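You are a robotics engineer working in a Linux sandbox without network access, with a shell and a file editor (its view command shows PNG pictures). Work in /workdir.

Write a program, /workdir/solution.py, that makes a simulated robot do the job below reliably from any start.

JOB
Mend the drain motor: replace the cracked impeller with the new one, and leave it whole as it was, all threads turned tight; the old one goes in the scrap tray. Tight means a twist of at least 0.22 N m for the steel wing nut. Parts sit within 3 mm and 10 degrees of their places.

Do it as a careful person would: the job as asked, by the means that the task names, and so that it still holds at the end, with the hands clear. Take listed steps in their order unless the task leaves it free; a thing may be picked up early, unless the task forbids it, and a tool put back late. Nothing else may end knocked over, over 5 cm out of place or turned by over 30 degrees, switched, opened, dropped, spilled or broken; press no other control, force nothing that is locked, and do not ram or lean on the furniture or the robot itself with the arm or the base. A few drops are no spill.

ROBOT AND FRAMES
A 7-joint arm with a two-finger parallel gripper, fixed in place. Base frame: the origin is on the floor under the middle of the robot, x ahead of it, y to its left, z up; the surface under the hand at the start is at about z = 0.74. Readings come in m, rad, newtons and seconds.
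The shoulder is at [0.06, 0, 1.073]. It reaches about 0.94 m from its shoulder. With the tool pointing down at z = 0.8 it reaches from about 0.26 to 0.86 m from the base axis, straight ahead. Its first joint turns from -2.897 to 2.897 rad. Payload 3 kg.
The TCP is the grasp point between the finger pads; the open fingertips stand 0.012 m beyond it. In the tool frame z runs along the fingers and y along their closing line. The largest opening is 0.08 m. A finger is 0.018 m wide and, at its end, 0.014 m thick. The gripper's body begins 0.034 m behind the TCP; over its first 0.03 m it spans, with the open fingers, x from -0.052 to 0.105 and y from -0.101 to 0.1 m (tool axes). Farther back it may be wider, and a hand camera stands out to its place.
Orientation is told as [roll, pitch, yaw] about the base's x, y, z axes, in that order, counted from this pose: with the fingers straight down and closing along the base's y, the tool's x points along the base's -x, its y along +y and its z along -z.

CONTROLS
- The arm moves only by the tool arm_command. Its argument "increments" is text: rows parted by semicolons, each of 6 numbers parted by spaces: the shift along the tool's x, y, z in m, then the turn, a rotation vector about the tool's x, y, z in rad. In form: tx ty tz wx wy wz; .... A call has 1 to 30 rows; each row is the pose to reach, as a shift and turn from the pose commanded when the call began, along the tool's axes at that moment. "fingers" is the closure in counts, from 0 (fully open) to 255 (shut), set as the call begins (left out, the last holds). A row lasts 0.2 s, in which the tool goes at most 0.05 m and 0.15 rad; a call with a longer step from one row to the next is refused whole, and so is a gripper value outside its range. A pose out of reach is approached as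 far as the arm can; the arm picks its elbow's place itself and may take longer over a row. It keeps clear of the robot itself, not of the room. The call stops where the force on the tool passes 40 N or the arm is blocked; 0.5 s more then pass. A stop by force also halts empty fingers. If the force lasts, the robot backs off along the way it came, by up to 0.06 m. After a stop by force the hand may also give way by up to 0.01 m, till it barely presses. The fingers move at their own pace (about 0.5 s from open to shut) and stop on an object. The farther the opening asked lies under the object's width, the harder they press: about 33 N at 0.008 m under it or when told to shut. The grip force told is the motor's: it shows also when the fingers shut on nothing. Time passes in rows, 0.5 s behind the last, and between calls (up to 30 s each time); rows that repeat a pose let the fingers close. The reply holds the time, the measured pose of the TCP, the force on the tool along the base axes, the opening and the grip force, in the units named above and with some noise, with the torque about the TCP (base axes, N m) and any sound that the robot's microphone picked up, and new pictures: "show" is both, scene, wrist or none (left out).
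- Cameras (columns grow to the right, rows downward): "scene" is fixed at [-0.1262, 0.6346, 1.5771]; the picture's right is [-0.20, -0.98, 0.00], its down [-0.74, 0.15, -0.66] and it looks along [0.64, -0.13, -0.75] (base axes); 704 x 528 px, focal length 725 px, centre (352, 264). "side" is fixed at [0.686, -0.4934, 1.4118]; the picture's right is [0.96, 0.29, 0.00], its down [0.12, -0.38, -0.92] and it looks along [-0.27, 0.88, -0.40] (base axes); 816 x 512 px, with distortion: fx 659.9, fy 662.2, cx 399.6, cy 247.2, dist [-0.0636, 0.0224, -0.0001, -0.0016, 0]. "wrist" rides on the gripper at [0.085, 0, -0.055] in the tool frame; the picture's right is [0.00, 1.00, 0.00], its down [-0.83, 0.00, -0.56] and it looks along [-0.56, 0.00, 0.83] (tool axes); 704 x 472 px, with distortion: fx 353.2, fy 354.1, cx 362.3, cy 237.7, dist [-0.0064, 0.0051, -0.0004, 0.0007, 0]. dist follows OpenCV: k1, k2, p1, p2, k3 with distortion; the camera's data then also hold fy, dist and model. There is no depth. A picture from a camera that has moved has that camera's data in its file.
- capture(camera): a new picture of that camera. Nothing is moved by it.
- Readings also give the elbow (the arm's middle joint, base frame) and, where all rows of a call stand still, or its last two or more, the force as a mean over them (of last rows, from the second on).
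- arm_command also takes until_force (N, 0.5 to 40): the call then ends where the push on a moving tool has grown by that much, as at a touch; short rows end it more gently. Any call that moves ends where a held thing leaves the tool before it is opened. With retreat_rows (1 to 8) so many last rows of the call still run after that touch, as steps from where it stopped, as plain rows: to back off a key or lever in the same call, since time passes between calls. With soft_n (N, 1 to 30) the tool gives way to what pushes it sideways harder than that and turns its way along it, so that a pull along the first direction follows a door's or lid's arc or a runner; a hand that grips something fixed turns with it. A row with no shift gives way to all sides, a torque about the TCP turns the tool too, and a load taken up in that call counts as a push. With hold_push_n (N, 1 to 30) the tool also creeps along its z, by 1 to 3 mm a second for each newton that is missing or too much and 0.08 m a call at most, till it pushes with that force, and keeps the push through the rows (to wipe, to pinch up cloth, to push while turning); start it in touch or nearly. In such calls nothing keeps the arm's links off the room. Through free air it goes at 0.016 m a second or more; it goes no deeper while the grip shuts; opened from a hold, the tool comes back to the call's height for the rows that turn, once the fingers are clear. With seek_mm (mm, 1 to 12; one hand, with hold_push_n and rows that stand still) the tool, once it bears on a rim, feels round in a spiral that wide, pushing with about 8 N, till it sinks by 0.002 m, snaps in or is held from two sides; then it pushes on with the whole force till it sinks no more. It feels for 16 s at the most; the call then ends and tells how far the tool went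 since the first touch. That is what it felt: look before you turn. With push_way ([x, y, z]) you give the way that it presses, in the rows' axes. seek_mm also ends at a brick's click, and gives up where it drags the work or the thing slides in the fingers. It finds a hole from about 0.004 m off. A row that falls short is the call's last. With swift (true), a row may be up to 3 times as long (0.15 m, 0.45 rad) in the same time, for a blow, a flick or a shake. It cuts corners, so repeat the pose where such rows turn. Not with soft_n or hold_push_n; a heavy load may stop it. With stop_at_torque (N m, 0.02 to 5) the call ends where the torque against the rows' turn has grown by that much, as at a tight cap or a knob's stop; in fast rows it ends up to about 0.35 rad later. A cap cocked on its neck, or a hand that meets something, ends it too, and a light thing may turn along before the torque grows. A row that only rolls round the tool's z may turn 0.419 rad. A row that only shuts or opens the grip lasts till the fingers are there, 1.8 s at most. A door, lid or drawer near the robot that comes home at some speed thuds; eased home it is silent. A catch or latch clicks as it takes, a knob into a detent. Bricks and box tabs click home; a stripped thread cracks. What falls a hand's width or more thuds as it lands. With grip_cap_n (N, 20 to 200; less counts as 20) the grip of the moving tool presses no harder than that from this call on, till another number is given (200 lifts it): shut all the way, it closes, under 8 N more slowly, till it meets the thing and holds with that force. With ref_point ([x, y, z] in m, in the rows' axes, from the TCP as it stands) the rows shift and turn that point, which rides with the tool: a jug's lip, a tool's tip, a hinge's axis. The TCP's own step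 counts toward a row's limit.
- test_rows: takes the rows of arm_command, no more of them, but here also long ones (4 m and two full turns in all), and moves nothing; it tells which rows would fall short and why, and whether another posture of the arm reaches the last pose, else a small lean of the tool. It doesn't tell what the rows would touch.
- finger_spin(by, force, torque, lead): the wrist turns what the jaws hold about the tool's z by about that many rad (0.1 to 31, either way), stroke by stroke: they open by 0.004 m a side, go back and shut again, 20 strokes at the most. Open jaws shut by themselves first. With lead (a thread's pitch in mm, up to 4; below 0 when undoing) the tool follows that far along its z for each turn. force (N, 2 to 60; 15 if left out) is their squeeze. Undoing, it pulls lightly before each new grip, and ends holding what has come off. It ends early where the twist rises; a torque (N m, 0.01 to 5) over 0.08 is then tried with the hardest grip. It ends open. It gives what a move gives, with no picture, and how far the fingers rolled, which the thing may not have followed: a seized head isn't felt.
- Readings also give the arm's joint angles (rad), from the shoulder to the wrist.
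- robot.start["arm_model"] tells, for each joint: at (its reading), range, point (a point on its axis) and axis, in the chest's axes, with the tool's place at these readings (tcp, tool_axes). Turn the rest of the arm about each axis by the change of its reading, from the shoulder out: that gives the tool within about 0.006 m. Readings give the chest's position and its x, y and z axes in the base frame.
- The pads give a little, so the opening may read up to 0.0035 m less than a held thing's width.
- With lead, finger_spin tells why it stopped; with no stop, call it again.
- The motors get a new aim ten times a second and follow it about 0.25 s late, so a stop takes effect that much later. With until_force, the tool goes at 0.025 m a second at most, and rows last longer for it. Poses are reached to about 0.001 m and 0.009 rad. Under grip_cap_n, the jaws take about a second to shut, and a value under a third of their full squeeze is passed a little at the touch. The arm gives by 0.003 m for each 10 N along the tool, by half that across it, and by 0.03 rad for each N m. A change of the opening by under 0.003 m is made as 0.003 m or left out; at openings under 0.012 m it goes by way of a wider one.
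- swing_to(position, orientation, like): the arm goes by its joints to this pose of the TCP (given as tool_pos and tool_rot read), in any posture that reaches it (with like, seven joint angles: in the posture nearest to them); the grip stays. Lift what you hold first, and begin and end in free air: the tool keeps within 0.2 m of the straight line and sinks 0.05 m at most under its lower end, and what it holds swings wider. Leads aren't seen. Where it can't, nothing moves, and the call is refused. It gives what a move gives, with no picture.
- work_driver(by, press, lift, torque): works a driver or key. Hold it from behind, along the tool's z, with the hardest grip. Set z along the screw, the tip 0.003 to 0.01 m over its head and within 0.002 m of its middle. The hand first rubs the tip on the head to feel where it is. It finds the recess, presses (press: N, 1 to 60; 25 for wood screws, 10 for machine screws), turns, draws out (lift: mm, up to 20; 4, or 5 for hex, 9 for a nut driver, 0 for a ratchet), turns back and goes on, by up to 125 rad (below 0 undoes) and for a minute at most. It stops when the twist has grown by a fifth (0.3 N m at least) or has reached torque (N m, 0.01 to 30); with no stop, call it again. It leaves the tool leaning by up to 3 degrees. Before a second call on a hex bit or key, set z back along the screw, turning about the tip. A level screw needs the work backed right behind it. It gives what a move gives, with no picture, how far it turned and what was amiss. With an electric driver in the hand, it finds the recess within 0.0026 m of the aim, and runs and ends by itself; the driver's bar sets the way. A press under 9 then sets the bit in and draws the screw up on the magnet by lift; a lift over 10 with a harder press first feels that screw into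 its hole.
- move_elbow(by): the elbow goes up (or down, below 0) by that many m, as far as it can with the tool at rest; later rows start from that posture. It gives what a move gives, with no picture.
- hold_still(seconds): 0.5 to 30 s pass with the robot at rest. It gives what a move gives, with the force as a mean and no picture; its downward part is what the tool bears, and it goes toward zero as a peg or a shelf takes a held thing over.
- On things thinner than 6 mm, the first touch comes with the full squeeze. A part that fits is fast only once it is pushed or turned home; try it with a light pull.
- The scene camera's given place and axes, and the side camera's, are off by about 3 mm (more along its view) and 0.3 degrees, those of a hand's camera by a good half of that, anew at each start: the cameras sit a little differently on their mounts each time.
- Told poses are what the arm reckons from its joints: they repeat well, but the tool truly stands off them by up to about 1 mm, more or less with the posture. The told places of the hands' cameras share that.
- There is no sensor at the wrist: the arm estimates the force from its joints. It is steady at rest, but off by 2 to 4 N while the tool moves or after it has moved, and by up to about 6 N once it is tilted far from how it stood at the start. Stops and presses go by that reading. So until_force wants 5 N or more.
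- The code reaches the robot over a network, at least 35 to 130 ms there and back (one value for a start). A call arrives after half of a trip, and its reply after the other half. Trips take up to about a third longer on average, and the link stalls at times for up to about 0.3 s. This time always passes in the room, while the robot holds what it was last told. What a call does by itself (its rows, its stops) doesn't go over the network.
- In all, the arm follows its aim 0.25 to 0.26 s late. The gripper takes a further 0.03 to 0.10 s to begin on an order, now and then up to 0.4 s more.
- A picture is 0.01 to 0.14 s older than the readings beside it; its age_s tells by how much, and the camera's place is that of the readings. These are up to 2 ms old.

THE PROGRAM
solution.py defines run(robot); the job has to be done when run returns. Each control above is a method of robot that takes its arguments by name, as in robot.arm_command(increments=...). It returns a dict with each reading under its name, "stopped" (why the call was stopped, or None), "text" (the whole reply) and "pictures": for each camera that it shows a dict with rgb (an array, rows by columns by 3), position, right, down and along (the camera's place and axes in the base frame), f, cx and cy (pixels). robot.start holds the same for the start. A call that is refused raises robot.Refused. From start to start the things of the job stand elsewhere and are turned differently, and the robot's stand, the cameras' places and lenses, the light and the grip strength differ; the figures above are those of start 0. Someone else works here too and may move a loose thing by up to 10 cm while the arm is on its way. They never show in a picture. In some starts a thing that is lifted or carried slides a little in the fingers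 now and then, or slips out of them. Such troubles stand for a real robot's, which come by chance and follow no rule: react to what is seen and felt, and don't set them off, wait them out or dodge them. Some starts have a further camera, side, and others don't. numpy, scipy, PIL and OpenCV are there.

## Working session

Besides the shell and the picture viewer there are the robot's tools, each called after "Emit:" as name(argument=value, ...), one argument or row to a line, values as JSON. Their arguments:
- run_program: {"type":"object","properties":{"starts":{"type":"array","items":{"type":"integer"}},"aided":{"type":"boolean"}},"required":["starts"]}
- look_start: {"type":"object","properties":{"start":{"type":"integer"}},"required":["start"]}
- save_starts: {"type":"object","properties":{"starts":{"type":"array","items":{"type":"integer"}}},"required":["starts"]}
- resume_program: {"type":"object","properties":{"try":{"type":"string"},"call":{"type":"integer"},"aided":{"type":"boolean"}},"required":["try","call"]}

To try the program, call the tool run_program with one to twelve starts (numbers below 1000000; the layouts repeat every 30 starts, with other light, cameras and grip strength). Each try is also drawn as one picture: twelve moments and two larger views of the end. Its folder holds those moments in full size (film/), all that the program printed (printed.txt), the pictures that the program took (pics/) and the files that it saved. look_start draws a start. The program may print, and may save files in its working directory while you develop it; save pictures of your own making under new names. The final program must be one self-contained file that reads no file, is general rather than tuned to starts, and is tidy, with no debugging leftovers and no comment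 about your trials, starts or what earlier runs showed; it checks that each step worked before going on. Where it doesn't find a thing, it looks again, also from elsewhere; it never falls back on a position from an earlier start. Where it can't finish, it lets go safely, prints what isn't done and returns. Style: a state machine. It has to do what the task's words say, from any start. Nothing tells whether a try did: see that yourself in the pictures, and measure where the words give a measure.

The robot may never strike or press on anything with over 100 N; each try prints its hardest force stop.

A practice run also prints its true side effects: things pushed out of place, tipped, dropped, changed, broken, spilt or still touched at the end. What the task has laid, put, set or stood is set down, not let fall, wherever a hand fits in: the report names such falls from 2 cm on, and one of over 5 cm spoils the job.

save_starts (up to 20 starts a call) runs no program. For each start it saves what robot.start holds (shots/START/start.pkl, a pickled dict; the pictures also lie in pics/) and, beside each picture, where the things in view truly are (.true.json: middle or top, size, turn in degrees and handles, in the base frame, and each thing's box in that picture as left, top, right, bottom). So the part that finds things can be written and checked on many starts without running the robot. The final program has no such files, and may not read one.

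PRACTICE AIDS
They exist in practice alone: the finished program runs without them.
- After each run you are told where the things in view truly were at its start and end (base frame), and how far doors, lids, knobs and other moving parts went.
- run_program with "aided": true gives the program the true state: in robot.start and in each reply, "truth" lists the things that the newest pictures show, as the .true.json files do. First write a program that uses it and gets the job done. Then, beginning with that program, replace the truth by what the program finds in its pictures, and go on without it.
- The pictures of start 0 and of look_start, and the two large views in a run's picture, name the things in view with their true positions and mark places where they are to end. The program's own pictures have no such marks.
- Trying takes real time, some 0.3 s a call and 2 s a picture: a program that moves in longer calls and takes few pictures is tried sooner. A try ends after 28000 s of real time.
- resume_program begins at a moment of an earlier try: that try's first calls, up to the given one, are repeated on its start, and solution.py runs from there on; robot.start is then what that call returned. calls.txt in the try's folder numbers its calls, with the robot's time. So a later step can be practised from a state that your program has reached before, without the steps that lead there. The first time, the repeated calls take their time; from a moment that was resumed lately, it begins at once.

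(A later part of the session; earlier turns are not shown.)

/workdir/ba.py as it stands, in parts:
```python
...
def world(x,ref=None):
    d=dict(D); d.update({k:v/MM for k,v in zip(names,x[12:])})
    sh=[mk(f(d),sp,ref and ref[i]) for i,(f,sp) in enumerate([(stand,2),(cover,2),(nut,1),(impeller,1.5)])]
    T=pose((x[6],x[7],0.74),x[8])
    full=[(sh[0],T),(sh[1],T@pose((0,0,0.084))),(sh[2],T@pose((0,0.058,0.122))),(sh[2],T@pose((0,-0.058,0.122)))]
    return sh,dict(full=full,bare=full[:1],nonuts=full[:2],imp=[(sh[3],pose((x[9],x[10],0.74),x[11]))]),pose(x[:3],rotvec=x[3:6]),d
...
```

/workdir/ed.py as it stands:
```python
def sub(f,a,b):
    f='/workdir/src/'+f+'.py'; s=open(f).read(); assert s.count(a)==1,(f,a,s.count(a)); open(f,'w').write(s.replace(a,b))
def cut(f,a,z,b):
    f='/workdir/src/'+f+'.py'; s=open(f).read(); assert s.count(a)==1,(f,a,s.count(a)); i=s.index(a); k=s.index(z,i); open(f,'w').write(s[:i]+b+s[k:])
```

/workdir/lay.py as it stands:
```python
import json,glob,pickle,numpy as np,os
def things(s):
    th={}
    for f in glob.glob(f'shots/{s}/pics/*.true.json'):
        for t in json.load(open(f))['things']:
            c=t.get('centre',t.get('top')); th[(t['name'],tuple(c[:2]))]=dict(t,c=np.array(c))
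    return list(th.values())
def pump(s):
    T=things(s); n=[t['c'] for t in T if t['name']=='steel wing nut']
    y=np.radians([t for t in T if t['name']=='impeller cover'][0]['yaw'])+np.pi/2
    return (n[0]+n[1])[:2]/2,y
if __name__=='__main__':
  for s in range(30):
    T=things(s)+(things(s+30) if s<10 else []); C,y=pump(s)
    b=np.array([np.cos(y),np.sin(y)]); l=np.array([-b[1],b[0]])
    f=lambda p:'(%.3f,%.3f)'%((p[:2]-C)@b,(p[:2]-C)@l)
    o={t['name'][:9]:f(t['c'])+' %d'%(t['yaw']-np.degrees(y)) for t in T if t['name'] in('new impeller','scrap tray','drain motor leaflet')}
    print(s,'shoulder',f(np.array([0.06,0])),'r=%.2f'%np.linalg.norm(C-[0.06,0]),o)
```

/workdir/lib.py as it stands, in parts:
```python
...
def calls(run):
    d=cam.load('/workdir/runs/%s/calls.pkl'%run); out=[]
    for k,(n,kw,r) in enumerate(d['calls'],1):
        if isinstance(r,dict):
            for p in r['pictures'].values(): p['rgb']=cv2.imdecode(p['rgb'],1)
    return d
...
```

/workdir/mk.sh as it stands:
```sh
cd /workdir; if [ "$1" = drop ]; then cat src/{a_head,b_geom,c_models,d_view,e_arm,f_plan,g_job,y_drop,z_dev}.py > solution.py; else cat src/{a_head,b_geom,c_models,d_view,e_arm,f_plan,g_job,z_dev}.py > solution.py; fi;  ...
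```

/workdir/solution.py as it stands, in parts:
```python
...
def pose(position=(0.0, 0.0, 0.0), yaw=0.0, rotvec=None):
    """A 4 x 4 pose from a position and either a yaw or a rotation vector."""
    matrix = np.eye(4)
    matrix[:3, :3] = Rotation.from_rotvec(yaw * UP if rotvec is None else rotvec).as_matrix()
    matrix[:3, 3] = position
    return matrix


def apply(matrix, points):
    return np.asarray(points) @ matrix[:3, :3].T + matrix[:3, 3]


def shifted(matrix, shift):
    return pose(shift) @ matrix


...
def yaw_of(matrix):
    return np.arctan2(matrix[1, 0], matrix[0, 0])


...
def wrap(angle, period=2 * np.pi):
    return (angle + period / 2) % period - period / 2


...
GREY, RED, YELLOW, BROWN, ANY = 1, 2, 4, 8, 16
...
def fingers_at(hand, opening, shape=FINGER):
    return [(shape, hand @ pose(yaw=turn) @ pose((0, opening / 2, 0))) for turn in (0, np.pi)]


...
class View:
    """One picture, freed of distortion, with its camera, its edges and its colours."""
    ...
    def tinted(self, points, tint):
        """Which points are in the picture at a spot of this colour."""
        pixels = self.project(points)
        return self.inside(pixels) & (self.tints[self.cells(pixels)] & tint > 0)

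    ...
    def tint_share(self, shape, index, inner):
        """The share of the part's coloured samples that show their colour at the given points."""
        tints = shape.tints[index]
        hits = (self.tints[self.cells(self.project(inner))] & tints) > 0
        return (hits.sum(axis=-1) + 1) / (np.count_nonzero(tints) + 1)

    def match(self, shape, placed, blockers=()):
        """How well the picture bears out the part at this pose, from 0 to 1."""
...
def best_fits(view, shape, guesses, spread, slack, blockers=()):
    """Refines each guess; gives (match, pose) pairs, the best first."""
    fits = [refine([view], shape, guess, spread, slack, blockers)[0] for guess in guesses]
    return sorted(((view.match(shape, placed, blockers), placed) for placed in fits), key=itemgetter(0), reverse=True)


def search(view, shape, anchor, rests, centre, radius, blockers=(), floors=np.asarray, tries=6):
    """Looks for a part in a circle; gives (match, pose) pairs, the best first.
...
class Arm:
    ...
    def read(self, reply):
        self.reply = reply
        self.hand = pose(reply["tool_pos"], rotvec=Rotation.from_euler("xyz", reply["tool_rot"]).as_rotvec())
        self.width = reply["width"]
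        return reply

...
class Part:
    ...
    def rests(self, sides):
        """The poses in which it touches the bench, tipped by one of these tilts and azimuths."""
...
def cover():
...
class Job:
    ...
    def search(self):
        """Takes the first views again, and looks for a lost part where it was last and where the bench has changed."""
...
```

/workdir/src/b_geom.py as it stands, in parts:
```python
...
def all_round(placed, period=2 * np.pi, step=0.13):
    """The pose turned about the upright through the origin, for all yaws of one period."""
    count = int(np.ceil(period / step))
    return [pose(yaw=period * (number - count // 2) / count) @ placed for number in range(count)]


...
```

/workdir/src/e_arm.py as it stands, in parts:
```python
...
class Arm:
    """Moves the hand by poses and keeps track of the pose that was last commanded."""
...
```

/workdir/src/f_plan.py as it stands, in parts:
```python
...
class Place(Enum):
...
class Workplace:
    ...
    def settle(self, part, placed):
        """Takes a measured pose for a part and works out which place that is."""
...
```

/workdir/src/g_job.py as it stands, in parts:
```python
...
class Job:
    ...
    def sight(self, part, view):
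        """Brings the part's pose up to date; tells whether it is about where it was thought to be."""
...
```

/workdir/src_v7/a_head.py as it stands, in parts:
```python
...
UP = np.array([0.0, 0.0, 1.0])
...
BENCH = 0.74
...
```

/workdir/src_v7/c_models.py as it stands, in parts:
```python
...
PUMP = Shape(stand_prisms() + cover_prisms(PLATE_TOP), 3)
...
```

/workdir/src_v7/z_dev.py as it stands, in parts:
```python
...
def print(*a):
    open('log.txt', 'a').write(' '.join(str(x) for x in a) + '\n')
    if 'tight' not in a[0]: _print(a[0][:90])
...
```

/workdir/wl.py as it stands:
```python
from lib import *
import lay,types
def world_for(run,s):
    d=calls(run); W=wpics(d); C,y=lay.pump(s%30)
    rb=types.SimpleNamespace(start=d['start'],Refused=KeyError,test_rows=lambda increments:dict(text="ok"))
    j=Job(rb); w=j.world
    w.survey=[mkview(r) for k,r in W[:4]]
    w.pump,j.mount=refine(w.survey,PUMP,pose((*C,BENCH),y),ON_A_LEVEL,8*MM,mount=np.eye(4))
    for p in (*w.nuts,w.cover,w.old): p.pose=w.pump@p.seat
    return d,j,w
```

```bash
cd /workdir && cat > e17.py <<'EOF'
from ed import sub
sub('d_view', '''        """How well the picture bears out the part at this pose, from 0 to 1."""''',
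 '''        """How well the picture bears out the part at this pose, from 0 to about 1."""''')
sub('d_view', '''        return edges * self.tint_share(shape, index, apply(placed, shape.inner[index])) ** 0.5 * min(1, share / 0.4)
''', '''        inner = apply(placed, shape.inner[index])
        marks = self.tinted(inner[shape.tints[index] == YELLOW], YELLOW)    # they tell the outlet's side
        marked = marks.sum() / max(len(marks), 8)
        return (edges + 0.1 * marked) * self.tint_share(shape, index, inner) ** 0.5 * min(1, share / 0.4)
''')
EOF
python3 e17.py && python3 mkfinal.py | head -1 && cp solution.py sol_try.py && cp sol_final_v1.py solution.py && cat > t48.py <<'EOF'
import pickle, glob, re, cv2, numpy as np, sys, types
def load(f):
    m=types.ModuleType('m'); sys.modules['m']=m; exec(open(f).read(), m.__dict__); return m
A,B=load('sol_final_v1.py'),load('sol_try.py')
rows=[]
for run in sorted(glob.glob(sys.argv[1])):
    try: D=pickle.load(open(run+'/calls.pkl','rb'))
    except Exception: continue
    n=None
    for l in open(run+'/log.txt'):
        g=re.match(r'\s+#(\d+) pic',l)
        if g: n=int(g[1])
        if 'sight cover' in l:
            r=D['calls'][n-1][2]; p=dict(r['pictures']['wrist']); p['rgb']=cv2.imdecode(p['rgb'],1)
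            hand=B.pose(r['tool_pos'],rotvec=B.Rotation.from_euler('xyz',r['tool_rot']).as_rotvec())
            bl=B.fingers_at(hand,r['width'],B.FINGER_SHADOW)
            vb=B.View(p,blockers=bl); va=A.View(p,blockers=bl); c=B.cover()
            f=[]
            for z in (0,0.084):
                f+=B.search(vb,B.COVER,c.anchor,[B.shifted(x,z*B.UP) for x in c.rests([(0,0)])],hand[:3,3],0.012,tries=3)[:1]
            if not f: continue
            m,t=max(f,key=lambda x:x[0])
            if m<0.5: continue
            fl=B.best_fits(vb,B.COVER,[t@B.pose(yaw=np.pi)],B.ON_A_LEVEL,0.002)[0][1]
            row=(round(hand[2,3]-t[2,3]-0.058,2), round(t[2,3]-0.74,2), round(np.degrees(B.wrap(B.yaw_of(hand)-B.yaw_of(t)))), va.match(B.COVER,t), va.match(B.COVER,fl), m, vb.match(B.COVER,fl))
            rows.append(row); print(run[5:],n,*row[:3],*np.round(row[3:],2),'old %.2f new %.2f'%(row[3]-row[4],row[5]-row[6]),flush=True)
EOF
(python3 t48.py 'runs/033*' > a.txt &  python3 t48.py 'runs/03[18]*' > b.txt; wait); cat a.txt b.txt | wc -l; cat a.txt b.txt | sort -k13 -n | head -14; cat a.txt b.txt | awk '{print $11}' | sort -n | head -30 | tr '\n' ' '
```

```text
1762 lines; longest 120 ; over 120: 0
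142
033_start103 246 0.03 0.0 15 0.75 0.75 0.8 0.75 old 0.00 new 0.05
038_start68 294 0.04 0.0 0 0.55 0.57 0.63 0.57 old -0.02 new 0.06
031_start332 177 0.03 0.08 0 0.5 0.49 0.58 0.49 old 0.00 new 0.08
033_start103 265 0.03 0.0 0 0.81 0.81 0.89 0.81 old 0.00 new 0.08
033_start53 177 0.03 0.08 0 0.75 0.75 0.83 0.75 old -0.00 new 0.08
033_start54 176 0.04 0.08 0 0.75 0.73 0.82 0.73 old 0.01 new 0.08
038_start68 176 0.04 0.08 0 0.52 0.53 0.61 0.53 old -0.01 new 0.08
038_start68 322 0.04 0.0 0 0.54 0.55 0.63 0.55 old -0.01 new 0.08
031_start367 177 0.04 0.08 0 0.78 0.77 0.86 0.77 old 0.01 new 0.09
031_start41 257 0.03 0.0 0 0.76 0.76 0.84 0.76 old 0.01 new 0.09
033_start103 180 0.04 0.08 0 0.77 0.77 0.85 0.77 old 0.00 new 0.09
033_start51 174 0.03 0.08 0 0.79 0.77 0.87 0.77 old 0.01 new 0.09
033_start51 232 0.04 0.0 0 0.83 0.83 0.91 0.83 old 0.00 new 0.09
033_start58 177 0.04 0.08 0 0.61 0.59 0.68 0.59 old 0.02 new 0.09
-0.02 -0.01 -0.01 -0.00 0.00 0.00 0.00 0.00 0.00 0.00 0.01 0.01 0.01 0.01 0.01 0.01 0.01 0.02 0.02 0.02 0.02 0.02 0.02 0.02 0.02 0.02 0.02 0.02 0.02 0.03 
```

```bash
cd /workdir && cat a.txt b.txt | awk '{print $13}' | sort -n | uniq -c | tr '\n' ' '; echo; cat a.txt b.txt | awk '$5>40||$5<-40' | head; cat t45.py; cat t36.py | head -30; cat lib.py | head -30
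```

```text
      1 0.05       1 0.06       6 0.08       8 0.09       8 0.10      13 0.11       6 0.12       5 0.13       5 0.14       8 0.15       4 0.16       3 0.17       3 0.18      11 0.19      17 0.20      28 0.21      11 0.22       4 0.23 
031_start302 179 0.09 0.08 -180 0.71 0.6 0.75 0.6 old 0.11 new 0.15
031_start302 186 0.09 0.08 180 0.7 0.62 0.74 0.62 old 0.09 new 0.13
031_start332 180 0.09 0.08 180 0.68 0.6 0.72 0.6 old 0.09 new 0.13
from wl import *
import pickle,lib; lib.log=lambda *a:None
for k in range(300,400):
    s=pickle.load(open(f'shots/{k}/start.pkl','rb')); C,y=lay.pump(k%30)
    j=Job(types.SimpleNamespace(start=s,Refused=KeyError)); t=time.time()
    g=j.spot_pump(View(p) for p in s['pictures'].values())
    e=None if g is None else np.linalg.norm(g[:2,3]-C)
    if e is None or e>0.015 or abs(wrap(yaw_of(g)-y))>0.1: print(k,e,g is not None and wrap(yaw_of(g)-y),flush=True)
print('done')
from snap import *
import lib
lib.log=lambda *a:None
for run in sys.argv[1:]:
    d,S=load(run); last=None
    for i,s in enumerate(S):
        if s['state']=='search' and i+1<len(S) and S[i+1]['k']-s['k']>8:
            j,w,pics=restore(run,i); p=w.lost(); T=truth(p,pics,w)
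            if not T or last is not None and np.allclose(T[0],last): continue
            last=T[0]; w.false_sightings=[]
            V=[mkview(r,j.mount) for k,r in pics]; w.compare(V[:4])
            sp=[*islice(w.changed_spots(),4),p.near,p.pose[:3,3]]
            c=min(sp,key=lambda x:np.linalg.norm((x-T[0])*LEVEL))
            G=[V[k:k+3] for k in range(4,len(V),3)]
            g=min(G,key=lambda g:np.linalg.norm((np.mean([v.eye for v in g],0)-c)[:2]))
            t=time.time(); m,P=w.locate(p,g,c,0.1)
            print(run,i,p.name,T,'->',round(m,2),P is not None and (p.middle(P),round(np.degrees(tilt_of(P)))),'%.1fs'%(time.time()-t),flush=True)
for _f in ('a_head','b_geom','c_models','d_view','e_arm','f_plan','g_job'): exec(open('/workdir/src/%s.py'%_f).read())
import cam,time,sys
from mont import mont
np.set_printoptions(precision=3,suppress=True,linewidth=200)
def tool(p,rpy):
    T=pose(p); T[:3,:3]=Rotation.from_euler('xyz',rpy).as_matrix()@np.diag([-1.,1,-1]); return T
def fingers(T,w): return [(FINGER_SHADOW,T@pose((0,w/2,0))),(FINGER_SHADOW,T@pose((0,-w/2,0),np.pi))]
def over(v,items,s=2,pad=15,blockers=(),crop=True,rot=True):
    im=(255*(v.rgb[:,:,::-1]/255.)**0.8).astype(np.uint8); im=cv2.resize(im,None,fx=s,fy=s,interpolation=cv2.INTER_CUBIC); U=[]
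    for k,(sh,T) in enumerate(items):
        idx,uv,n,_=v.outline(sh,T,[x for j,x in enumerate(items) if j!=k]+list(blockers)); U.append(uv)
        for u in uv: cv2.circle(im,tuple(np.round(((u+0.5)*s-0.5)*16).astype(int)),14,(0,255,0),-1,cv2.LINE_AA,4)
    U=np.concatenate(U) if U else []
    if crop and len(U):
        lo=np.maximum(U.min(0)-pad,0).astype(int)*s; hi=(U.max(0)+pad).astype(int)*s; im=im[lo[1]:hi[1],lo[0]:hi[0]]
    return cv2.rotate(im,cv2.ROTATE_180) if rot else im
log=print
def calls(run):
    d=cam.load('/workdir/runs/%s/calls.pkl'%run); out=[]
    for k,(n,kw,r) in enumerate(d['calls'],1):
        if isinstance(r,dict):
            for p in r['pictures'].values(): p['rgb']=cv2.imdecode(p['rgb'],1)
    return d
def hand_of(r): return pose(r['tool_pos'],rotvec=Rotation.from_euler('xyz',r['tool_rot']).as_rotvec())
def wpics(d): return [(k,r) for k,(n,kw,r) in enumerate(d['calls'],1) if isinstance(r,dict) and 'wrist' in r['pictures']]
def mkview(r,mount=np.eye(4)): return View(r['pictures']['wrist'],mount,fingers_at(hand_of(r),r['width'],FINGER_SHADOW))
```

```bash
cd /workdir && cat > e18.py <<'EOF'
from ed import sub
sub('g_job', '''        self.sight(part, view)
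        if part.place == Place.TRAY:
''', '''        if not self.sight(part, view) and part is world.cover and part.place == Place.PUMP:
            world.settle(part, part.pose)
        if part.place == Place.TRAY:
''')
sub('g_job', '''"""Looks whether the part is where it was put."""''', '''"""Looks whether the part is where it was put, and the cover the right way round."""''')
EOF
python3 e18.py && cat > t49.py <<'EOF'
from wl import *
import pickle,lib; lib.log=lambda *a:None
T,F=[],[]
for k in range(300+int(sys.argv[1]),400,2):
    s=pickle.load(open(f'shots/{k}/start.pkl','rb')); C,y=lay.pump(k%30)
    sh=Arm(types.SimpleNamespace(start=s)).shoulder
    f=[pair for p in s['pictures'].values() for pair in search(View(p), PUMP, ((-60, 0, 106), YELLOW), all_round(pose(BENCH * UP)), sh, 0.9)]
    ok=lambda g: np.linalg.norm(g[:2,3]-C)<0.015 and abs(wrap(yaw_of(g)-y))<0.1
    T.append(max([m for m,g in f if ok(g)],default=0)); F.append(max([m for m,g in f if np.linalg.norm(g[:2,3]-C)>0.05],default=0))
    if not ok(max(f,key=lambda x:x[0])[1]): print('wrong',k)
print('true lowest',np.sort(T)[:6],'false highest',np.sort(F)[-6:])
EOF
(timeout 560 python3 t49.py 0 > a.txt 2>&1 & timeout 560 python3 t49.py 1 > b.txt 2>&1; wait); cat a.txt b.txt; ls snap_*
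```

```text
true lowest [0.654 0.677 0.679 0.68  0.681 0.682] false highest [0.32  0.325 0.325 0.334 0.34  0.361]
wrong 379
true lowest [0.659 0.663 0.666 0.668 0.669 0.672] false highest [0.311 0.32  0.326 0.326 0.344 0.367]
snap_020_start25.pkl
snap_020_start26.pkl
snap_020_start27.pkl
snap_021_start102.pkl
snap_021_start106.pkl
snap_021_start107.pkl
```

```bash
cd /workdir && cat > t50.py <<'EOF'
from wl import *
import pickle,lib; lib.log=lambda *a:None
k=379
s=pickle.load(open(f'shots/{k}/start.pkl','rb')); C,y=lay.pump(k%30)
sh=Arm(types.SimpleNamespace(start=s)).shoulder
for n,p in s['pictures'].items():
    print(n,[(round(float(m),2),(g[:2,3]-C).round(3),round(float(wrap(yaw_of(g)-y)),2)) for m,g in search(View(p), PUMP, ((-60, 0, 106), YELLOW), all_round(pose(BENCH * UP)), sh, 0.9)[:2]])
EOF
python3 t50.py; (timeout 550 python3 t36.py 020_start25 020_start26 020_start27 > a.txt 2>&1 & timeout 550 python3 t36.py 021_start102 021_start106 021_start107 > b.txt 2>&1; wait); cat a.txt b.txt | cut -c1-170
```

```text
scene [(0.7, array([ 0.015, -0.006]), 0.0), (0.7, array([ 0.015, -0.006]), -0.01)]
wrist [(0.61, array([0.002, 0.   ]), 0.01), (0.59, array([0.002, 0.   ]), 0.02)]
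side [(0.66, array([ 0.   , -0.006]), -0.01), (0.64, array([-0.   , -0.007]), -0.0)]
020_start25 10 left wing nut [array([0.625, 0.313, 0.878]), 0] -> 0.75 (array([0.625, 0.312, 0.878]), 2) 0.2s
020_start25 35 right wing nut [array([0.579, 0.199, 0.764]), 0] -> 0.67 (array([0.579, 0.199, 0.764]), 0) 13.2s
020_start25 89 right wing nut [array([0.469, 0.219, 0.747]), 90] -> 0.75 (array([0.468, 0.218, 0.747]), 95) 8.6s
020_start25 98 right wing nut [array([0.432, 0.253, 0.747]), 90] -> 0.7 (array([0.432, 0.252, 0.747]), 91) 9.2s
020_start25 114 cover [array([0.647, 0.447, 0.775]), 0] -> 0.99 (array([0.663, 0.45 , 0.775]), 0) 21.0s
020_start25 123 cracked impeller [array([0.763, 0.19 , 0.767]), 43] -> 0.75 (array([0.763, 0.189, 0.766]), 41) 15.0s
020_start26 20 right wing nut [array([0.534, 0.24 , 0.747]), 90] -> 0.7 (array([0.534, 0.239, 0.747]), 90) 10.6s
020_start26 49 cover [array([0.483, 0.237, 0.766]), 136] -> 0.87 (array([0.48 , 0.223, 0.775]), 135) 20.5s
020_start26 106 cover [array([0.614, 0.552, 0.766]), 136] -> 0.88 (array([0.608, 0.539, 0.775]), 135) 16.9s
020_start26 115 cover [array([0.725, 0.499, 0.775]), 0] -> 0.86 (array([0.733, 0.484, 0.775]), 0) 16.8s
020_start26 124 cracked impeller [array([0.541, 0.239, 0.756]), 122] -> 0.71 (array([0.541, 0.239, 0.757]), 122) 13.3s
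020_start26 142 new impeller [array([0.695, 0.197, 0.754]), 0] -> 0.79 (array([0.695, 0.196, 0.754]), 0) 5.5s
020_start27 20 right wing nut [array([0.149, 0.605, 0.747]), 90] -> 0.74 (array([0.148, 0.605, 0.748]), 91) 11.1s
020_start27 55 cracked impeller [array([0.277, 0.458, 0.754]), 180] -> 0.92 (array([0.276, 0.459, 0.754]), 179) 7.6s
021_start102 12 left wing nut [array([0.141, 0.502, 0.75 ]), 0] -> 0.64 (array([0.14 , 0.503, 0.75 ]), 1) 5.8s
021_start102 22 right wing nut [array([0.266, 0.595, 0.872]), 0] -> 0.71 (array([0.266, 0.596, 0.872]), 0) 14.4s
021_start106 38 cracked impeller [array([0.467, 0.573, 0.755]), 3] -> 0.77 (array([0.467, 0.573, 0.755]), 3) 14.4s
021_start106 54 new impeller [array([0.477, 0.6  , 0.754]), 0] -> 0.82 (array([0.477, 0.601, 0.754]), 0) 6.7s
021_start106 63 new impeller [array([0.474, 0.615, 0.754]), 0] -> 0.8 (array([0.474, 0.616, 0.754]), 0) 6.4s
021_start107 52 new impeller [array([0.585, 0.18 , 0.754]), 0] -> 0.84 (array([0.585, 0.18 , 0.754]), 0) 7.3s
021_start107 68 new impeller [array([0.64 , 0.195, 0.838]), 0] -> 0.72 (array([0.64 , 0.195, 0.838]), 0) 13.4s
021_start107 85 new impeller [array([0.638, 0.195, 0.838]), 0] -> 0.76 (array([0.638, 0.195, 0.838]), 1) 11.7s
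021_start107 104 new impeller [array([0.497, 0.211, 0.754]), 0] -> 0.84 (array([0.497, 0.211, 0.754]), 0) 5.8s
```

```bash
cd /workdir && rm -rf src_v8 && cp -r src src_v8 && bash mk.sh
```

```text
(no output)
```

Emit:
run_program(
  starts=[73,74,75,76,77,78,79,80,81,82,83,84],
  aided=false,
)

```text
start 73: the program ran to its end; ended at 946 s after 508 calls; force stops 0; side effects: none; picture: runs/039_start73/film.png
truly, at the start (base frame, m): new impeller middle [0.383, 0.569, 0.754], turned -137.0 degrees; impeller cover middle [0.144, 0.646, 0.859], turned -45.0 degrees; steel wing nut middle [0.115, 0.699, 0.872], turned -45.0 degrees; steel wing nut middle [0.197, 0.617, 0.872], turned -45.0 degrees; scrap tray top [0.247, 0.489, 0.744], turned 61.0 degrees; feed board middle [0.417, 0.339, 0.746], turned 45.0 degrees; scrap tray middle [0.247, 0.489, 0.754], turned 61.0 degrees; feed board middle [0.47, 0.286, 0.746], turned 45.0 degrees
truly, at the end (base frame, m): new impeller middle [0.156, 0.658, 0.84], turned -135.0 degrees; impeller cover middle [0.145, 0.646, 0.859], turned -45.0 degrees; steel wing nut middle [0.115, 0.699, 0.872], turned 134.0 degrees; steel wing nut middle [0.197, 0.617, 0.872], turned 163.0 degrees; cracked impeller middle [0.249, 0.488, 0.758], turned -60.0 degrees; scrap tray top [0.247, 0.489, 0.744], turned 61.0 degrees; scrap tray middle [0.247, 0.489, 0.754], turned 61.0 degrees; feed board middle [0.417, 0.339, 0.746], turned 45.0 degrees; feed board middle [0.47, 0.286, 0.746], turned 45.0 degrees; pressure bar middle [0.516, 0.24, 0.747], turned 45.0 degrees
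Trouble: the hand did not arrive (stopped in row 11: the held thing left the tool; the com
The drain motor is mended.
real 1593 cpu 67

start 74: the program ran to its end; ended at 820 s after 438 calls; force stops 0; side effects: none; picture: runs/039_start74/film.png
truly, at the start (base frame, m): new impeller middle [0.405, 0.449, 0.754], turned 31.0 degrees; impeller cover middle [0.25, 0.682, 0.859], turned -45.0 degrees; steel wing nut middle [0.221, 0.734, 0.872], turned -45.0 degrees; steel wing nut middle [0.303, 0.652, 0.872], turned -45.0 degrees; scrap tray top [0.35, 0.575, 0.744], turned 40.0 degrees
truly, at the end (base frame, m): new impeller middle [0.262, 0.693, 0.84], turned 45.0 degrees; impeller cover middle [0.25, 0.682, 0.859], turned -45.0 degrees; steel wing nut middle [0.221, 0.734, 0.872], turned 143.0 degrees; steel wing nut middle [0.303, 0.652, 0.872], turned 149.0 degrees; cracked impeller middle [0.348, 0.576, 0.758], turned -15.0 degrees; scrap tray top [0.35, 0.575, 0.744], turned 40.0 degrees; scrap tray middle [0.35, 0.575, 0.754], turned 40.0 degrees; drain motor leaflet middle [0.397, 0.832, 0.873], turned -55.0 degrees; feed board middle [0.523, 0.375, 0.746], turned 45.0 degrees; feed board middle [0.576, 0.322, 0.746], turned 45.0 degrees
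The drain motor is mended.
real 1310 cpu 51

start 75: the program ran to its end; ended at 897 s after 480 calls; force stops 0; side effects: none; picture: runs/039_start75/film.png
truly, at the start (base frame, m): new impeller middle [0.358, 0.368, 0.754], turned 151.0 degrees; impeller cover middle [0.25, 0.611, 0.859], turned -45.0 degrees; steel wing nut middle [0.221, 0.663, 0.872], turned -45.0 degrees; steel wing nut middle [0.303, 0.581, 0.872], turned -45.0 degrees; scrap tray top [0.4, 0.557, 0.744], turned 89.0 degrees
truly, at the end (base frame, m): new impeller middle [0.262, 0.623, 0.84], turned 135.0 degrees; impeller cover middle [0.25, 0.612, 0.859], turned -45.0 degrees; steel wing nut middle [0.221, 0.663, 0.872], turned 136.0 degrees; steel wing nut middle [0.303, 0.581, 0.872], turned 151.0 degrees; cracked impeller middle [0.4, 0.558, 0.758], turned -60.0 degrees; scrap tray top [0.4, 0.557, 0.744], turned 89.0 degrees; scrap tray middle [0.4, 0.557, 0.754], turned 89.0 degrees; feed board middle [0.523, 0.304, 0.746], turned 45.0 degrees; drain motor leaflet middle [0.424, 0.839, 0.873], turned -45.0 degrees; feed board middle [0.576, 0.251, 0.746], turned 45.0 degrees
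The drain motor is mended.
real 1420 cpu 51

start 76: the program ran to its end; ended at 833 s after 442 calls; force stops 0; side effects: none; picture: runs/039_start76/film.png
truly, at the start (base frame, m): new impeller middle [0.467, 0.617, 0.754], turned -147.0 degrees; impeller cover middle [0.286, 0.646, 0.859], turned -45.0 degrees; steel wing nut middle [0.256, 0.699, 0.872], turned -45.0 degrees; steel wing nut middle [0.338, 0.617, 0.872], turned -45.0 degrees; scrap tray top [0.571, 0.523, 0.744], turned 141.0 degrees
truly, at the end (base frame, m): new impeller middle [0.297, 0.658, 0.84], turned -135.0 degrees; impeller cover middle [0.286, 0.646, 0.859], turned -45.0 degrees; steel wing nut middle [0.256, 0.699, 0.872], turned 129.0 degrees; steel wing nut middle [0.338, 0.617, 0.872], turned 148.0 degrees; cracked impeller middle [0.573, 0.524, 0.758], turned -75.0 degrees; scrap tray top [0.571, 0.523, 0.744], turned 141.0 degrees; scrap tray middle [0.571, 0.523, 0.754], turned 141.0 degrees; feed board middle [0.559, 0.339, 0.746], turned 45.0 degrees; wringer leaflet middle [0.851, 0.476, 0.873], turned -45.0 degrees; feed board middle [0.612, 0.286, 0.746], turned 45.0 degrees; pressure bar middle [0.658, 0.24, 0.747], turned 45.0 degrees
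The drain motor is mended.
real 1313 cpu 50

start 77: the program ran to its end; ended at 868 s after 476 calls; force stops 0; side effects: none; picture: runs/039_start77/film.png
truly, at the start (base frame, m): new impeller middle [0.786, 0.154, 0.754], turned 83.0 degrees; impeller cover middle [0.659, 0.205, 0.859], turned -90.0 degrees; steel wing nut middle [0.675, 0.263, 0.872], turned -90.0 degrees; steel wing nut middle [0.675, 0.147, 0.872], turned -90.0 degrees; scrap tray top [0.731, -0.01, 0.744], turned 45.0 degrees
truly, at the end (base frame, m): new impeller middle [0.675, 0.206, 0.84], turned 0.0 degrees; impeller cover middle [0.659, 0.206, 0.859], turned -90.0 degrees; steel wing nut middle [0.675, 0.263, 0.872], turned 69.0 degrees; steel wing nut middle [0.675, 0.147, 0.872], turned 97.0 degrees; cracked impeller middle [0.73, -0.009, 0.758], turned -105.0 degrees; scrap tray top [0.731, -0.01, 0.744], turned 45.0 degrees; scrap tray middle [0.731, -0.01, 0.754], turned 45.0 degrees; feed board middle [0.635, -0.205, 0.746], turned 0.0 degrees; feed board middle [0.635, -0.28, 0.746], turned 0.0 degrees; drain motor leaflet middle [0.939, 0.205, 0.873], turned -90.0 degrees; wringer leaflet middle [0.939, -0.315, 0.873], turned -90.0 degrees; pressure bar middle [0.635, -0.345, 0.747], turned 0.0 degrees
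The drain motor is mended.
real 1468 cpu 54

start 78: the program ran to its end; ended at 860 s after 462 calls; force stops 0; side effects: none; picture: runs/039_start78/film.png
truly, at the start (base frame, m): new impeller middle [0.393, 0.565, 0.754], turned -156.0 degrees; impeller cover middle [0.215, 0.575, 0.859], turned -45.0 degrees; steel wing nut middle [0.185, 0.628, 0.872], turned -45.0 degrees; steel wing nut middle [0.267, 0.546, 0.872], turned -45.0 degrees; scrap tray top [0.307, 0.427, 0.744], turned -176.0 degrees; scrap tray middle [0.307, 0.427, 0.754], turned -176.0 degrees; feed board middle [0.488, 0.269, 0.746], turned 45.0 degrees
truly, at the end (base frame, m): new impeller middle [0.226, 0.587, 0.84], turned -135.0 degrees; impeller cover middle [0.216, 0.576, 0.859], turned -45.0 degrees; steel wing nut middle [0.185, 0.628, 0.872], turned 147.0 degrees; steel wing nut middle [0.267, 0.546, 0.872], turned -39.0 degrees; cracked impeller middle [0.306, 0.429, 0.758], turned -45.0 degrees; scrap tray top [0.307, 0.427, 0.744], turned -176.0 degrees; scrap tray middle [0.307, 0.427, 0.754], turned -176.0 degrees; feed board middle [0.488, 0.269, 0.746], turned 45.0 degrees; feed board middle [0.541, 0.216, 0.746], turned 45.0 degrees
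The drain motor is mended.
real 1456 cpu 52

start 79: the program ran to its end; ended at 1281 s after 655 calls; force stops 0; side effects: none; picture: runs/039_start79/film.png
truly, at the start (base frame, m): new impeller middle [0.411, 0.572, 0.754], turned -177.0 degrees; impeller cover middle [0.286, 0.646, 0.859], turned -45.0 degrees; steel wing nut middle [0.256, 0.699, 0.872], turned -45.0 degrees; steel wing nut middle [0.338, 0.617, 0.872], turned -45.0 degrees; scrap tray top [0.491, 0.449, 0.744], turned 147.0 degrees
truly, at the end (base frame, m): new impeller middle [0.297, 0.658, 0.84], turned -135.0 degrees; impeller cover middle [0.285, 0.647, 0.859], turned -45.0 degrees; steel wing nut middle [0.256, 0.699, 0.872], turned 129.0 degrees; steel wing nut middle [0.338, 0.617, 0.872], turned 125.0 degrees; cracked impeller middle [0.49, 0.451, 0.758], turned -75.0 degrees; scrap tray top [0.491, 0.449, 0.744], turned 147.0 degrees; scrap tray middle [0.491, 0.449, 0.754], turned 147.0 degrees; feed board middle [0.559, 0.339, 0.746], turned 45.0 degrees; feed board middle [0.612, 0.286, 0.746], turned 45.0 degrees; pressure bar middle [0.658, 0.24, 0.747], turned 45.0 degrees; wringer leaflet middle [0.851, 0.476, 0.873], turned -45.0 degrees; top bridge middle [0.717, 0.181, 0.75], turned 45.0 degrees
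Trouble: the hand did not arrive (stopped in row 4: the held thing left the tool; the comm
The drain motor is mended.
real 2048 cpu 230

start 80: the program ran to its end; ended at 920 s after 488 calls; force stops 0; side effects: none; picture: runs/039_start80/film.png
truly, at the start (base frame, m): new impeller middle [0.616, 0.254, 0.754], turned -64.0 degrees; impeller cover middle [0.595, 0.159, 0.859], turned 0.0 degrees; steel wing nut middle [0.537, 0.175, 0.872], turned 0.0 degrees; steel wing nut middle [0.653, 0.175, 0.872], turned 0.0 degrees; scrap tray top [0.788, 0.132, 0.744], turned 11.0 degrees
truly, at the end (base frame, m): new impeller middle [0.595, 0.175, 0.84], turned -180.0 degrees; impeller cover middle [0.596, 0.159, 0.859], turned 1.0 degrees; steel wing nut middle [0.537, 0.175, 0.872], turned -98.0 degrees; steel wing nut middle [0.653, 0.175, 0.872], turned -86.0 degrees; cracked impeller middle [0.789, 0.133, 0.758], turned -15.0 degrees; scrap tray top [0.788, 0.132, 0.744], turned 11.0 degrees; scrap tray middle [0.788, 0.132, 0.754], turned 11.0 degrees; feed board middle [1.005, 0.135, 0.746], turned 90.0 degrees; drain motor leaflet middle [0.648, 0.424, 0.873], turned 4.0 degrees; feed board middle [1.08, 0.135, 0.746], turned 90.0 degrees
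Trouble: the hand did not arrive (out of reach).
The drain motor is mended.
real 1470 cpu 63

start 81: the program ran to its end; ended at 851 s after 457 calls; force stops 0; side effects: none; picture: runs/039_start81/film.png
truly, at the start (base frame, m): new impeller middle [0.411, 0.515, 0.754], turned 45.0 degrees; impeller cover middle [0.25, 0.54, 0.859], turned -45.0 degrees; steel wing nut middle [0.221, 0.593, 0.872], turned -45.0 degrees; steel wing nut middle [0.303, 0.511, 0.872], turned -45.0 degrees; scrap tray top [0.32, 0.411, 0.744], turned 49.0 degrees
truly, at the end (base frame, m): new impeller middle [0.262, 0.552, 0.84], turned 45.0 degrees; impeller cover middle [0.25, 0.541, 0.859], turned -45.0 degrees; steel wing nut middle [0.221, 0.593, 0.872], turned 115.0 degrees; steel wing nut middle [0.303, 0.511, 0.872], turned 140.0 degrees; cracked impeller middle [0.321, 0.41, 0.758], turned -30.0 degrees; scrap tray top [0.32, 0.411, 0.744], turned 49.0 degrees; scrap tray middle [0.32, 0.411, 0.754], turned 49.0 degrees; feed board middle [0.523, 0.233, 0.746], turned 45.0 degrees; drain motor leaflet middle [0.481, 0.695, 0.873], turned -45.0 degrees; feed board middle [0.576, 0.18, 0.746], turned 45.0 degrees
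The drain motor is mended.
real 1414 cpu 51

start 82: the program ran to its end; ended at 938 s after 495 calls; force stops 0; side effects: none; picture: runs/039_start82/film.png
truly, at the start (base frame, m): new impeller middle [0.518, 0.596, 0.754], turned -91.0 degrees; impeller cover middle [0.25, 0.682, 0.859], turned -45.0 degrees; steel wing nut middle [0.221, 0.734, 0.872], turned -45.0 degrees; steel wing nut middle [0.303, 0.652, 0.872], turned -45.0 degrees; scrap tray top [0.407, 0.562, 0.744], turned 141.0 degrees; scrap tray middle [0.407, 0.562, 0.754], turned 141.0 degrees
truly, at the end (base frame, m): new impeller middle [0.261, 0.693, 0.84], turned -45.0 degrees; impeller cover middle [0.25, 0.682, 0.859], turned -45.0 degrees; steel wing nut middle [0.221, 0.734, 0.872], turned 128.0 degrees; steel wing nut middle [0.303, 0.652, 0.872], turned 142.0 degrees; cracked impeller middle [0.408, 0.563, 0.758], turned -60.0 degrees; scrap tray top [0.407, 0.562, 0.744], turned 141.0 degrees; scrap tray middle [0.407, 0.562, 0.754], turned 141.0 degrees; feed board middle [0.523, 0.375, 0.746], turned 45.0 degrees; feed board middle [0.576, 0.322, 0.746], turned 45.0 degrees; drain motor leaflet middle [0.447, 0.886, 0.873], turned -46.0 degrees; pressure bar middle [0.622, 0.276, 0.747], turned 45.0 degrees
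The drain motor is mended.
real 1493 cpu 55

start 83: the program ran to its end; ended at 928 s after 528 calls; force stops 0; side effects: none; picture: runs/039_start83/film.png
truly, at the start (base frame, m): new impeller middle [0.719, 0.229, 0.754], turned 87.0 degrees; impeller cover middle [0.609, 0.205, 0.859], turned -90.0 degrees; steel wing nut middle [0.625, 0.263, 0.872], turned -90.0 degrees; steel wing nut middle [0.625, 0.147, 0.872], turned -90.0 degrees; scrap tray top [0.673, 0.036, 0.744], turned -80.0 degrees
truly, at the end (base frame, m): new impeller middle [0.625, 0.205, 0.84], turned 90.0 degrees; impeller cover middle [0.609, 0.205, 0.859], turned -90.0 degrees; steel wing nut middle [0.625, 0.263, 0.872], turned 60.0 degrees; steel wing nut middle [0.625, 0.147, 0.872], turned 73.0 degrees; cracked impeller middle [0.673, 0.035, 0.758], turned -105.0 degrees; scrap tray top [0.673, 0.036, 0.744], turned -80.0 degrees; scrap tray middle [0.673, 0.036, 0.754], turned -80.0 degrees; drain motor leaflet middle [0.879, 0.158, 0.873], turned -87.0 degrees; feed board middle [0.585, -0.205, 0.746], turned 0.0 degrees; feed board middle [0.585, -0.28, 0.746], turned 0.0 degrees
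The drain motor is mended.
real 1649 cpu 61

start 84: the program ran to its end; ended at 958 s after 515 calls; force stops 0; side effects: none; picture: runs/039_start84/film.png
truly, at the start (base frame, m): new impeller middle [0.248, 0.426, 0.754], turned -80.0 degrees; impeller cover middle [0.286, 0.505, 0.859], turned -45.0 degrees; steel wing nut middle [0.256, 0.557, 0.872], turned -45.0 degrees; steel wing nut middle [0.338, 0.475, 0.872], turned -45.0 degrees; scrap tray top [0.474, 0.453, 0.744], turned -2.0 degrees
truly, at the end (base frame, m): new impeller middle [0.297, 0.517, 0.84], turned -45.0 degrees; impeller cover middle [0.285, 0.505, 0.859], turned -45.0 degrees; steel wing nut middle [0.256, 0.557, 0.872], turned 125.0 degrees; steel wing nut middle [0.338, 0.475, 0.872], turned 144.0 degrees; cracked impeller middle [0.471, 0.455, 0.758], turned -60.0 degrees; scrap tray top [0.474, 0.453, 0.744], turned -2.0 degrees; scrap tray middle [0.474, 0.453, 0.754], turned -2.0 degrees; feed board middle [0.559, 0.198, 0.746], turned 45.0 degrees; drain motor leaflet middle [0.483, 0.71, 0.873], turned -46.0 degrees; feed board middle [0.612, 0.145, 0.746], turned 45.0 degrees; wringer leaflet middle [0.851, 0.335, 0.873], turned -45.0 degrees
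The drain motor is mended.
real 1495 cpu 60
```

```bash
cd /workdir; grep -B14 -A14 "Trouble" runs/039_start80/log.txt | cut -c1-150; echo ======; grep -A110 "Trouble" runs/039_start79/log.txt | grep -v "cand\|pic" | head -50 | cut -c1-150; grep -h "sight cover" runs/039*/log.txt | awk '{a=$NF; if (a>20||a<-20) print}'; grep -h "true twist" runs/039*/log.txt | awk '{print $3}' | sort -n | tr '\n' ' '
```

```text
 480.4 s  lift cover #281 cpu 56
      #284 pic 
      hold cover 0.93 [-0.7 -0.3  0.9] [-0.01 -0.01 -0.  ] 0.0267 
 484.2 s  choose cover #284 cpu 57
 484.2 s  fit cover #284 cpu 57
      #286 pic 
      hold cover 0.89 [-0.6 -0.3  0.8] [-0.01 -0.01 -0.  ] 0.0267 
      #288 stop: stopped in row 8: the force on the tool changed by as much as was asked; the commanded pose now lies on the ro
      fit 33.8 [-0. -0.]
      #289 pic 
      hold cover 0.88 [-0.6 -0.3  0.6] [-0.01 -0.   -0.  ] 0.0267 
      fit 33.6 [-0. -0.]
      fit -0.1 [0.  0.4]
      fit -0.1 [0.  0.4]
Trouble: the hand did not arrive (out of reach).
 515.2 s  recover cover #292 cpu 57
 515.2 s  choose cover #292 cpu 57
 515.2 s  approach left wing nut #292 cpu 57
      grip left wing nut room 18.7 awk 0 w 14 0.0
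      #298 pic 
      sight left wing nut [0.66, 0.66] [-0.1 -0.2] -1.2
      #300 pic 
      sight left wing nut [0.7, 0.71] [0.3 0.4] 1.6
 537.4 s  grasp left wing nut #300 cpu 58
 543.1 s  lift left wing nut #304 cpu 58
      #307 pic 
      hold left wing nut 0.72 [-0.6 -0.1  0.6] [-0.   -0.01  0.02] 0.0131 
 546.9 s  choose left wing nut #307 cpu 58
 546.9 s  fit left wing nut #307 cpu 58
======
Trouble: the hand did not arrive (stopped in row 4: the held thing left the tool; the commanded pose is now the measured one).
 725.1 s  recover right wing nut #399 cpu 48
 729.2 s  choose right wing nut #401 cpu 48
 729.2 s  search right wing nut #401 cpu 48
      spot [-0.163  0.056  0.007] 0.217
      search right wing nut 0.7
      found right wing nut ASTRAY [0.1483 0.6004 0.7475] 89.0 None
 760.0 s  choose right wing nut #415 cpu 58
 760.0 s  approach right wing nut #415 cpu 58
      grip right wing nut room 11.6 awk 4.94 w 38 15.0
      sight right wing nut [0.63] [ 0.3 -0.5] -0.3
      sight right wing nut [0.7] [ 0.1 -0.5] 1.0
 777.6 s  grasp right wing nut #421 cpu 58
 783.6 s  lift right wing nut #425 cpu 58
      hold right wing nut 0.85 [0.7 0.  0.1] [ 0.   -0.   -0.02] 0.037 
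 787.6 s  choose right wing nut #428 cpu 58
 787.6 s  park right wing nut #428 cpu 58
      hold right wing nut 0.8 [ 1.8 -0.1  0. ] [ 0.   -0.   -0.03] 0.037 SLID
      #433 stop: stopped in row 11: the force on the tool changed by as much as was asked; the commanded pose now lies on the r
      down True -1.6 56.0
 797.4 s  confirm right wing nut #435 cpu 59
      sight right wing nut [0.38, 0.45, 0.45] [-0.1 -0.2] 26.3
 798.2 s  choose right wing nut #436 cpu 73
 798.2 s  search right wing nut #436 cpu 73
      spot [-0.198 -0.008  0.007] 0.217
      search right wing nut 0.62
      found right wing nut ASTRAY [0.1687 0.52   0.7467] 116.0 None
 848.4 s  choose right wing nut #451 cpu 82
 848.4 s  approach right wing nut #451 cpu 82
      grip right wing nut room 9.4 awk 5.21 w 38 5.0
      sight right wing nut [0.66] [ 1.  -0.7] -0.8
      sight right wing nut [0.63] [ 0.1 -0.3] 0.0
 865.0 s  grasp right wing nut #455 cpu 82
 871.1 s  lift right wing nut #459 cpu 82
      hold right wing nut 0.8 [ 1.8  0.  -0.8] [-0.    0.02 -0.03] 0.0368 
 875.1 s  choose right wing nut #462 cpu 83
 875.1 s  park right wing nut #462 cpu 83
      hold right wing nut 0.77 [ 3.4 -0.2 -2. ] [ 0.    0.03 -0.01] 0.0368 SLID
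      #468 stop: stopped in row 11: the force on the tool changed by as much as was asked; the commanded pose now lies on the r
      down True -5.2 63.0
 885.9 s  confirm right wing nut #470 cpu 83
      sight right wing nut [0.31, 0.4, 0.52] [  38.7 -128.4] -81.4
 886.7 s  choose right wing nut #471 cpu 99
 886.7 s  search right wing nut #471 cpu 99
      spot [-0.209 -0.004  0.007] 0.217
0.36 0.4 0.42 0.43 0.44 0.46 0.49 0.5 0.53 0.56 0.59 0.59 0.6 0.6 0.6 0.6 0.61 0.62 0.62 0.64 0.65 0.65 0.68 0.7 0.77 0.82 0.82 0.92 0.93 
```

```bash
cd /workdir && python3 - <<'EOF'
import pickle
D=pickle.load(open('runs/039_start80/calls.pkl','rb'))
for k in range(285,297):
    n,kw,r=D['calls'][k-1]
    print(k,n,{a:(b if a!='increments' else b.split(';')[-1]) for a,b in kw.items()},r['tool_pos'],r['tool_rot'],r['force'],r['width'],r['joint angles'],[l[:160] for l in r['text'].split('\n') if 'reach' in l or 'short' in l or 'seek' in l or 'felt' in l])
EOF
grep -A260 "Trouble" runs/039_start79/log.txt | grep -v "cand\|pic\|choose\|stop:" | sed -n 40,75p | cut -c1-150
```

```text
285 arm_command {'increments': ' -0.158498 0.102836 -0.112239 -0.000899 0.000693 -0.257630'} [0.5948, 0.1758, 0.9457] [0.007, 0.002, 1.573] [-0.4, -0.1, -2.0] 0.0267 [0.138, 0.209, 0.182, 2.145, -0.051, 0.796, -1.22] []
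286 arm_command {'increments': '0.000000 0.000000 -0.000000 -0.000000 -0.000000 -0.000000', 'show': 'wrist'} [0.5949, 0.1756, 0.9457] [0.007, 0.002, 1.573] [-0.4, -0.2, -2.0] 0.0267 [0.138, 0.209, 0.182, 2.145, -0.051, 0.796, -1.22] []
287 arm_command {'increments': ' 0.000078 0.000162 0.010001 0.002800 -0.000799 -0.000196'} [0.595, 0.1756, 0.9358] [0.007, 0.002, 1.573] [-1.0, 1.7, -0.6] 0.0267 [0.14, 0.227, 0.18, 2.15, -0.056, 0.773, -1.215] []
288 arm_command {'increments': ' -0.000041 0.000108 0.057741 0.002800 -0.000799 -0.000196', 'until_force': 6} [0.5944, 0.1757, 0.9158] [0.002, 0.002, 1.571] [1.0, 0.7, -0.5] 0.0267 [0.141, 0.26, 0.178, 2.166, -0.07, 0.721, -1.206] []
289 arm_command {'increments': '0.000000 0.000000 -0.000000 0.000000 -0.000000 0.000000', 'show': 'wrist'} [0.5944, 0.1757, 0.9156] [0.002, 0.002, 1.571] [0.6, 0.7, -1.1] 0.0267 [0.141, 0.262, 0.178, 2.166, -0.07, 0.721, -1.204] []
290 arm_command {'increments': ' 0.000000 0.000000 -0.000000 0.000000 -0.000000 0.000000', 'hold_push_n': 10, 'seek_mm': 4, 'push_way': [-0.0019999986666669333, -0.001999994666670932, 0.9999960000053334]} [0.5945, 0.176, 0.8819] [0.003, 0.0, 1.579] [-7.2, -0.8, 12.2] 0.0267 [0.134, 0.332, 0.183, 2.169, -0.096, 0.651, -1.196] []
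291 arm_command {'increments': '-0.000000 0.000000 -0.000000 -0.000000 0.000000 -0.000000', 'fingers': 115} [0.5952, 0.1758, 0.8816] [0.003, 0.0, 1.579] [-0.3, 1.3, 0.1] 0.0437 [0.134, 0.332, 0.183, 2.169, -0.096, 0.649, -1.197] []
292 arm_command {'increments': ' -0.000000 -0.000000 -0.090000 -0.000000 0.000000 -0.000000'} [0.5964, 0.1753, 0.9657] [0.011, -0.003, 1.588] [-0.3, 0.2, -1.5] 0.0437 [0.11, 0.183, 0.209, 2.124, -0.042, 0.846, -1.246] []
293 arm_command {'increments': ' -0.000353 0.001294 -0.117631 0.000000 0.000000 0.000000', 'until_force': 15} [0.5962, 0.1751, 1.0835] [0.011, -0.003, 1.59] [0.4, 0.3, -2.2] 0.0437 [0.103, 0.045, 0.215, 1.979, -0.003, 1.126, -1.271] []
294 arm_command {'increments': ' -0.000200 0.000733 -0.066657 0.000000 0.000000 0.000000', 'until_force': 15} [0.596, 0.1756, 1.1507] [0.011, -0.003, 1.59] [0.3, 1.8, -1.8] 0.0437 [0.103, 0.012, 0.213, 1.847, 0.003, 1.293, -1.276] []
295 swing_to {'position': [0.5884, 0.01, 1.1495], 'orientation': [0.0, -0.0029999999999998916, 1.5590000000000002], 'like': [0.018915639992613115, 0.0, 0.0, 2.1, 0.0, 1.2, -1.5400843600073868]} [0.5887, 0.012, 1.1497] [0.0, 0.0, 1.562] [0.7, 0.0, 0.3] 0.0437 [-0.037, -0.101, 0.058, 1.984, 0.007, 1.26, -1.543] []
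296 arm_command {'increments': ' 0.002003 0.000282 0.000200 0.000004 -0.003000 0.003000'} [0.5876, 0.0075, 1.1499] [0.0, 0.0, 1.56] [1.0, 1.2, -0.8] 0.0437 [-0.04, -0.105, 0.052, 1.988, 0.007, 1.26, -1.552] []
 982.1 s  approach right wing nut #494 cpu 224
      grip right wing nut room 8.9 awk 3.51 w 38 22.0
      sight right wing nut [0.69] [ 1.3 -1.1] 1.1
      sight right wing nut [0.69] [ 0.1 -0.5] 0.4
1010.4 s  grasp right wing nut #500 cpu 224
1016.4 s  lift right wing nut #504 cpu 224
      hold right wing nut 0.87 [-1.8  0.4  0.2] [-0.    0.07 -0.01] 0.0368 SLID
1020.5 s  park right wing nut #507 cpu 224
      hold right wing nut 0.84 [ 1.3  0.2 -0.5] [-0.    0.07 -0.  ] 0.0368 
      down True 0.9 25.0
1032.0 s  confirm right wing nut #515 cpu 224
      sight right wing nut [0.3, 0.78] [-5.4  2.8] 0.5
1032.8 s  approach right wing nut #516 cpu 225
      grip right wing nut room 20.0 awk 0 w 14 0.0
      sight right wing nut [0.72, 0.72] [0.7 0.5] -0.9
      sight right wing nut [0.74, 0.75] [-0.  -0.2] 1.2
1042.7 s  grasp right wing nut #521 cpu 226
1048.6 s  lift right wing nut #525 cpu 226
      hold right wing nut 0.73 [ 0.5  0.4 -8.9] [-0.   -0.02 -0.01] 0.0028 SLID
1052.6 s  park right wing nut #528 cpu 226
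      hold right wing nut 0.72 [ 1.5  0.1 -1.1] [-0.   -0.02 -0.  ] 0.0028 
      down True 0.5 0.0
1062.2 s  confirm right wing nut #535 cpu 226
      sight right wing nut [0.77, 0.77] [-0.5  0.5] -0.1
1063.0 s  approach right wing nut #536 cpu 227
      grip right wing nut room 20.0 awk 0 w 14 0.0
      sight right wing nut [0.71, 0.71] [0.1 0. ] -0.1
      sight right wing nut [0.77, 0.77] [0.2 0.1] 0.5
1067.9 s  grasp right wing nut #540 cpu 228
1073.9 s  lift right wing nut #544 cpu 228
      hold right wing nut 0.8 [-0.7  0.1  0.9] [-0.   -0.   -0.02] 0.0133 
1077.9 s  fit right wing nut #547 cpu 228
      hold right wing nut 0.74 [ 0.5 -0.  -0.3] [ 0.   -0.01 -0.03] 0.0133 
      fit 5.5 [ 0.3 -0.6]
      fit 5.5 [ 0.3 -0.6]
      fit 5.5 [ 0.3 -0.6]
```

```bash
cd /workdir && python3 mkfinal.py | head -3 | cut -c1-120 && cp solution.py sol_final_v2.py && diff sol_final_v1.py sol_final_v2.py
```

```text
1763 lines; longest 120 ; over 120: 0
["    WOOD = (0.19, 0.29)     # the bench's log(red / green) and log(green / blue), to balance the colours by", '       
442c442
<         """How well the picture bears out the part at this pose, from 0 to 1."""
---
>         """How well the picture bears out the part at this pose, from 0 to about 1."""
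449c449,452
<         return edges * self.tint_share(shape, index, apply(placed, shape.inner[index])) ** 0.5 * min(1, share / 0.4)
---
>         inner = apply(placed, shape.inner[index])
>         marks = self.tinted(inner[shape.tints[index] == YELLOW], YELLOW)    # they tell the outlet's side
>         marked = marks.sum() / max(len(marks), 8)
>         return (edges + 0.1 * marked) * self.tint_share(shape, index, inner) ** 0.5 * min(1, share / 0.4)
1694c1697
<         """Looks whether the part is where it was put."""
---
>         """Looks whether the part is where it was put, and the cover the right way round."""
1696c1699,1700
<         self.sight(part, view)
---
>         if not self.sight(part, view) and part is world.cover and part.place == Place.PUMP:
>             world.settle(part, part.pose)
```

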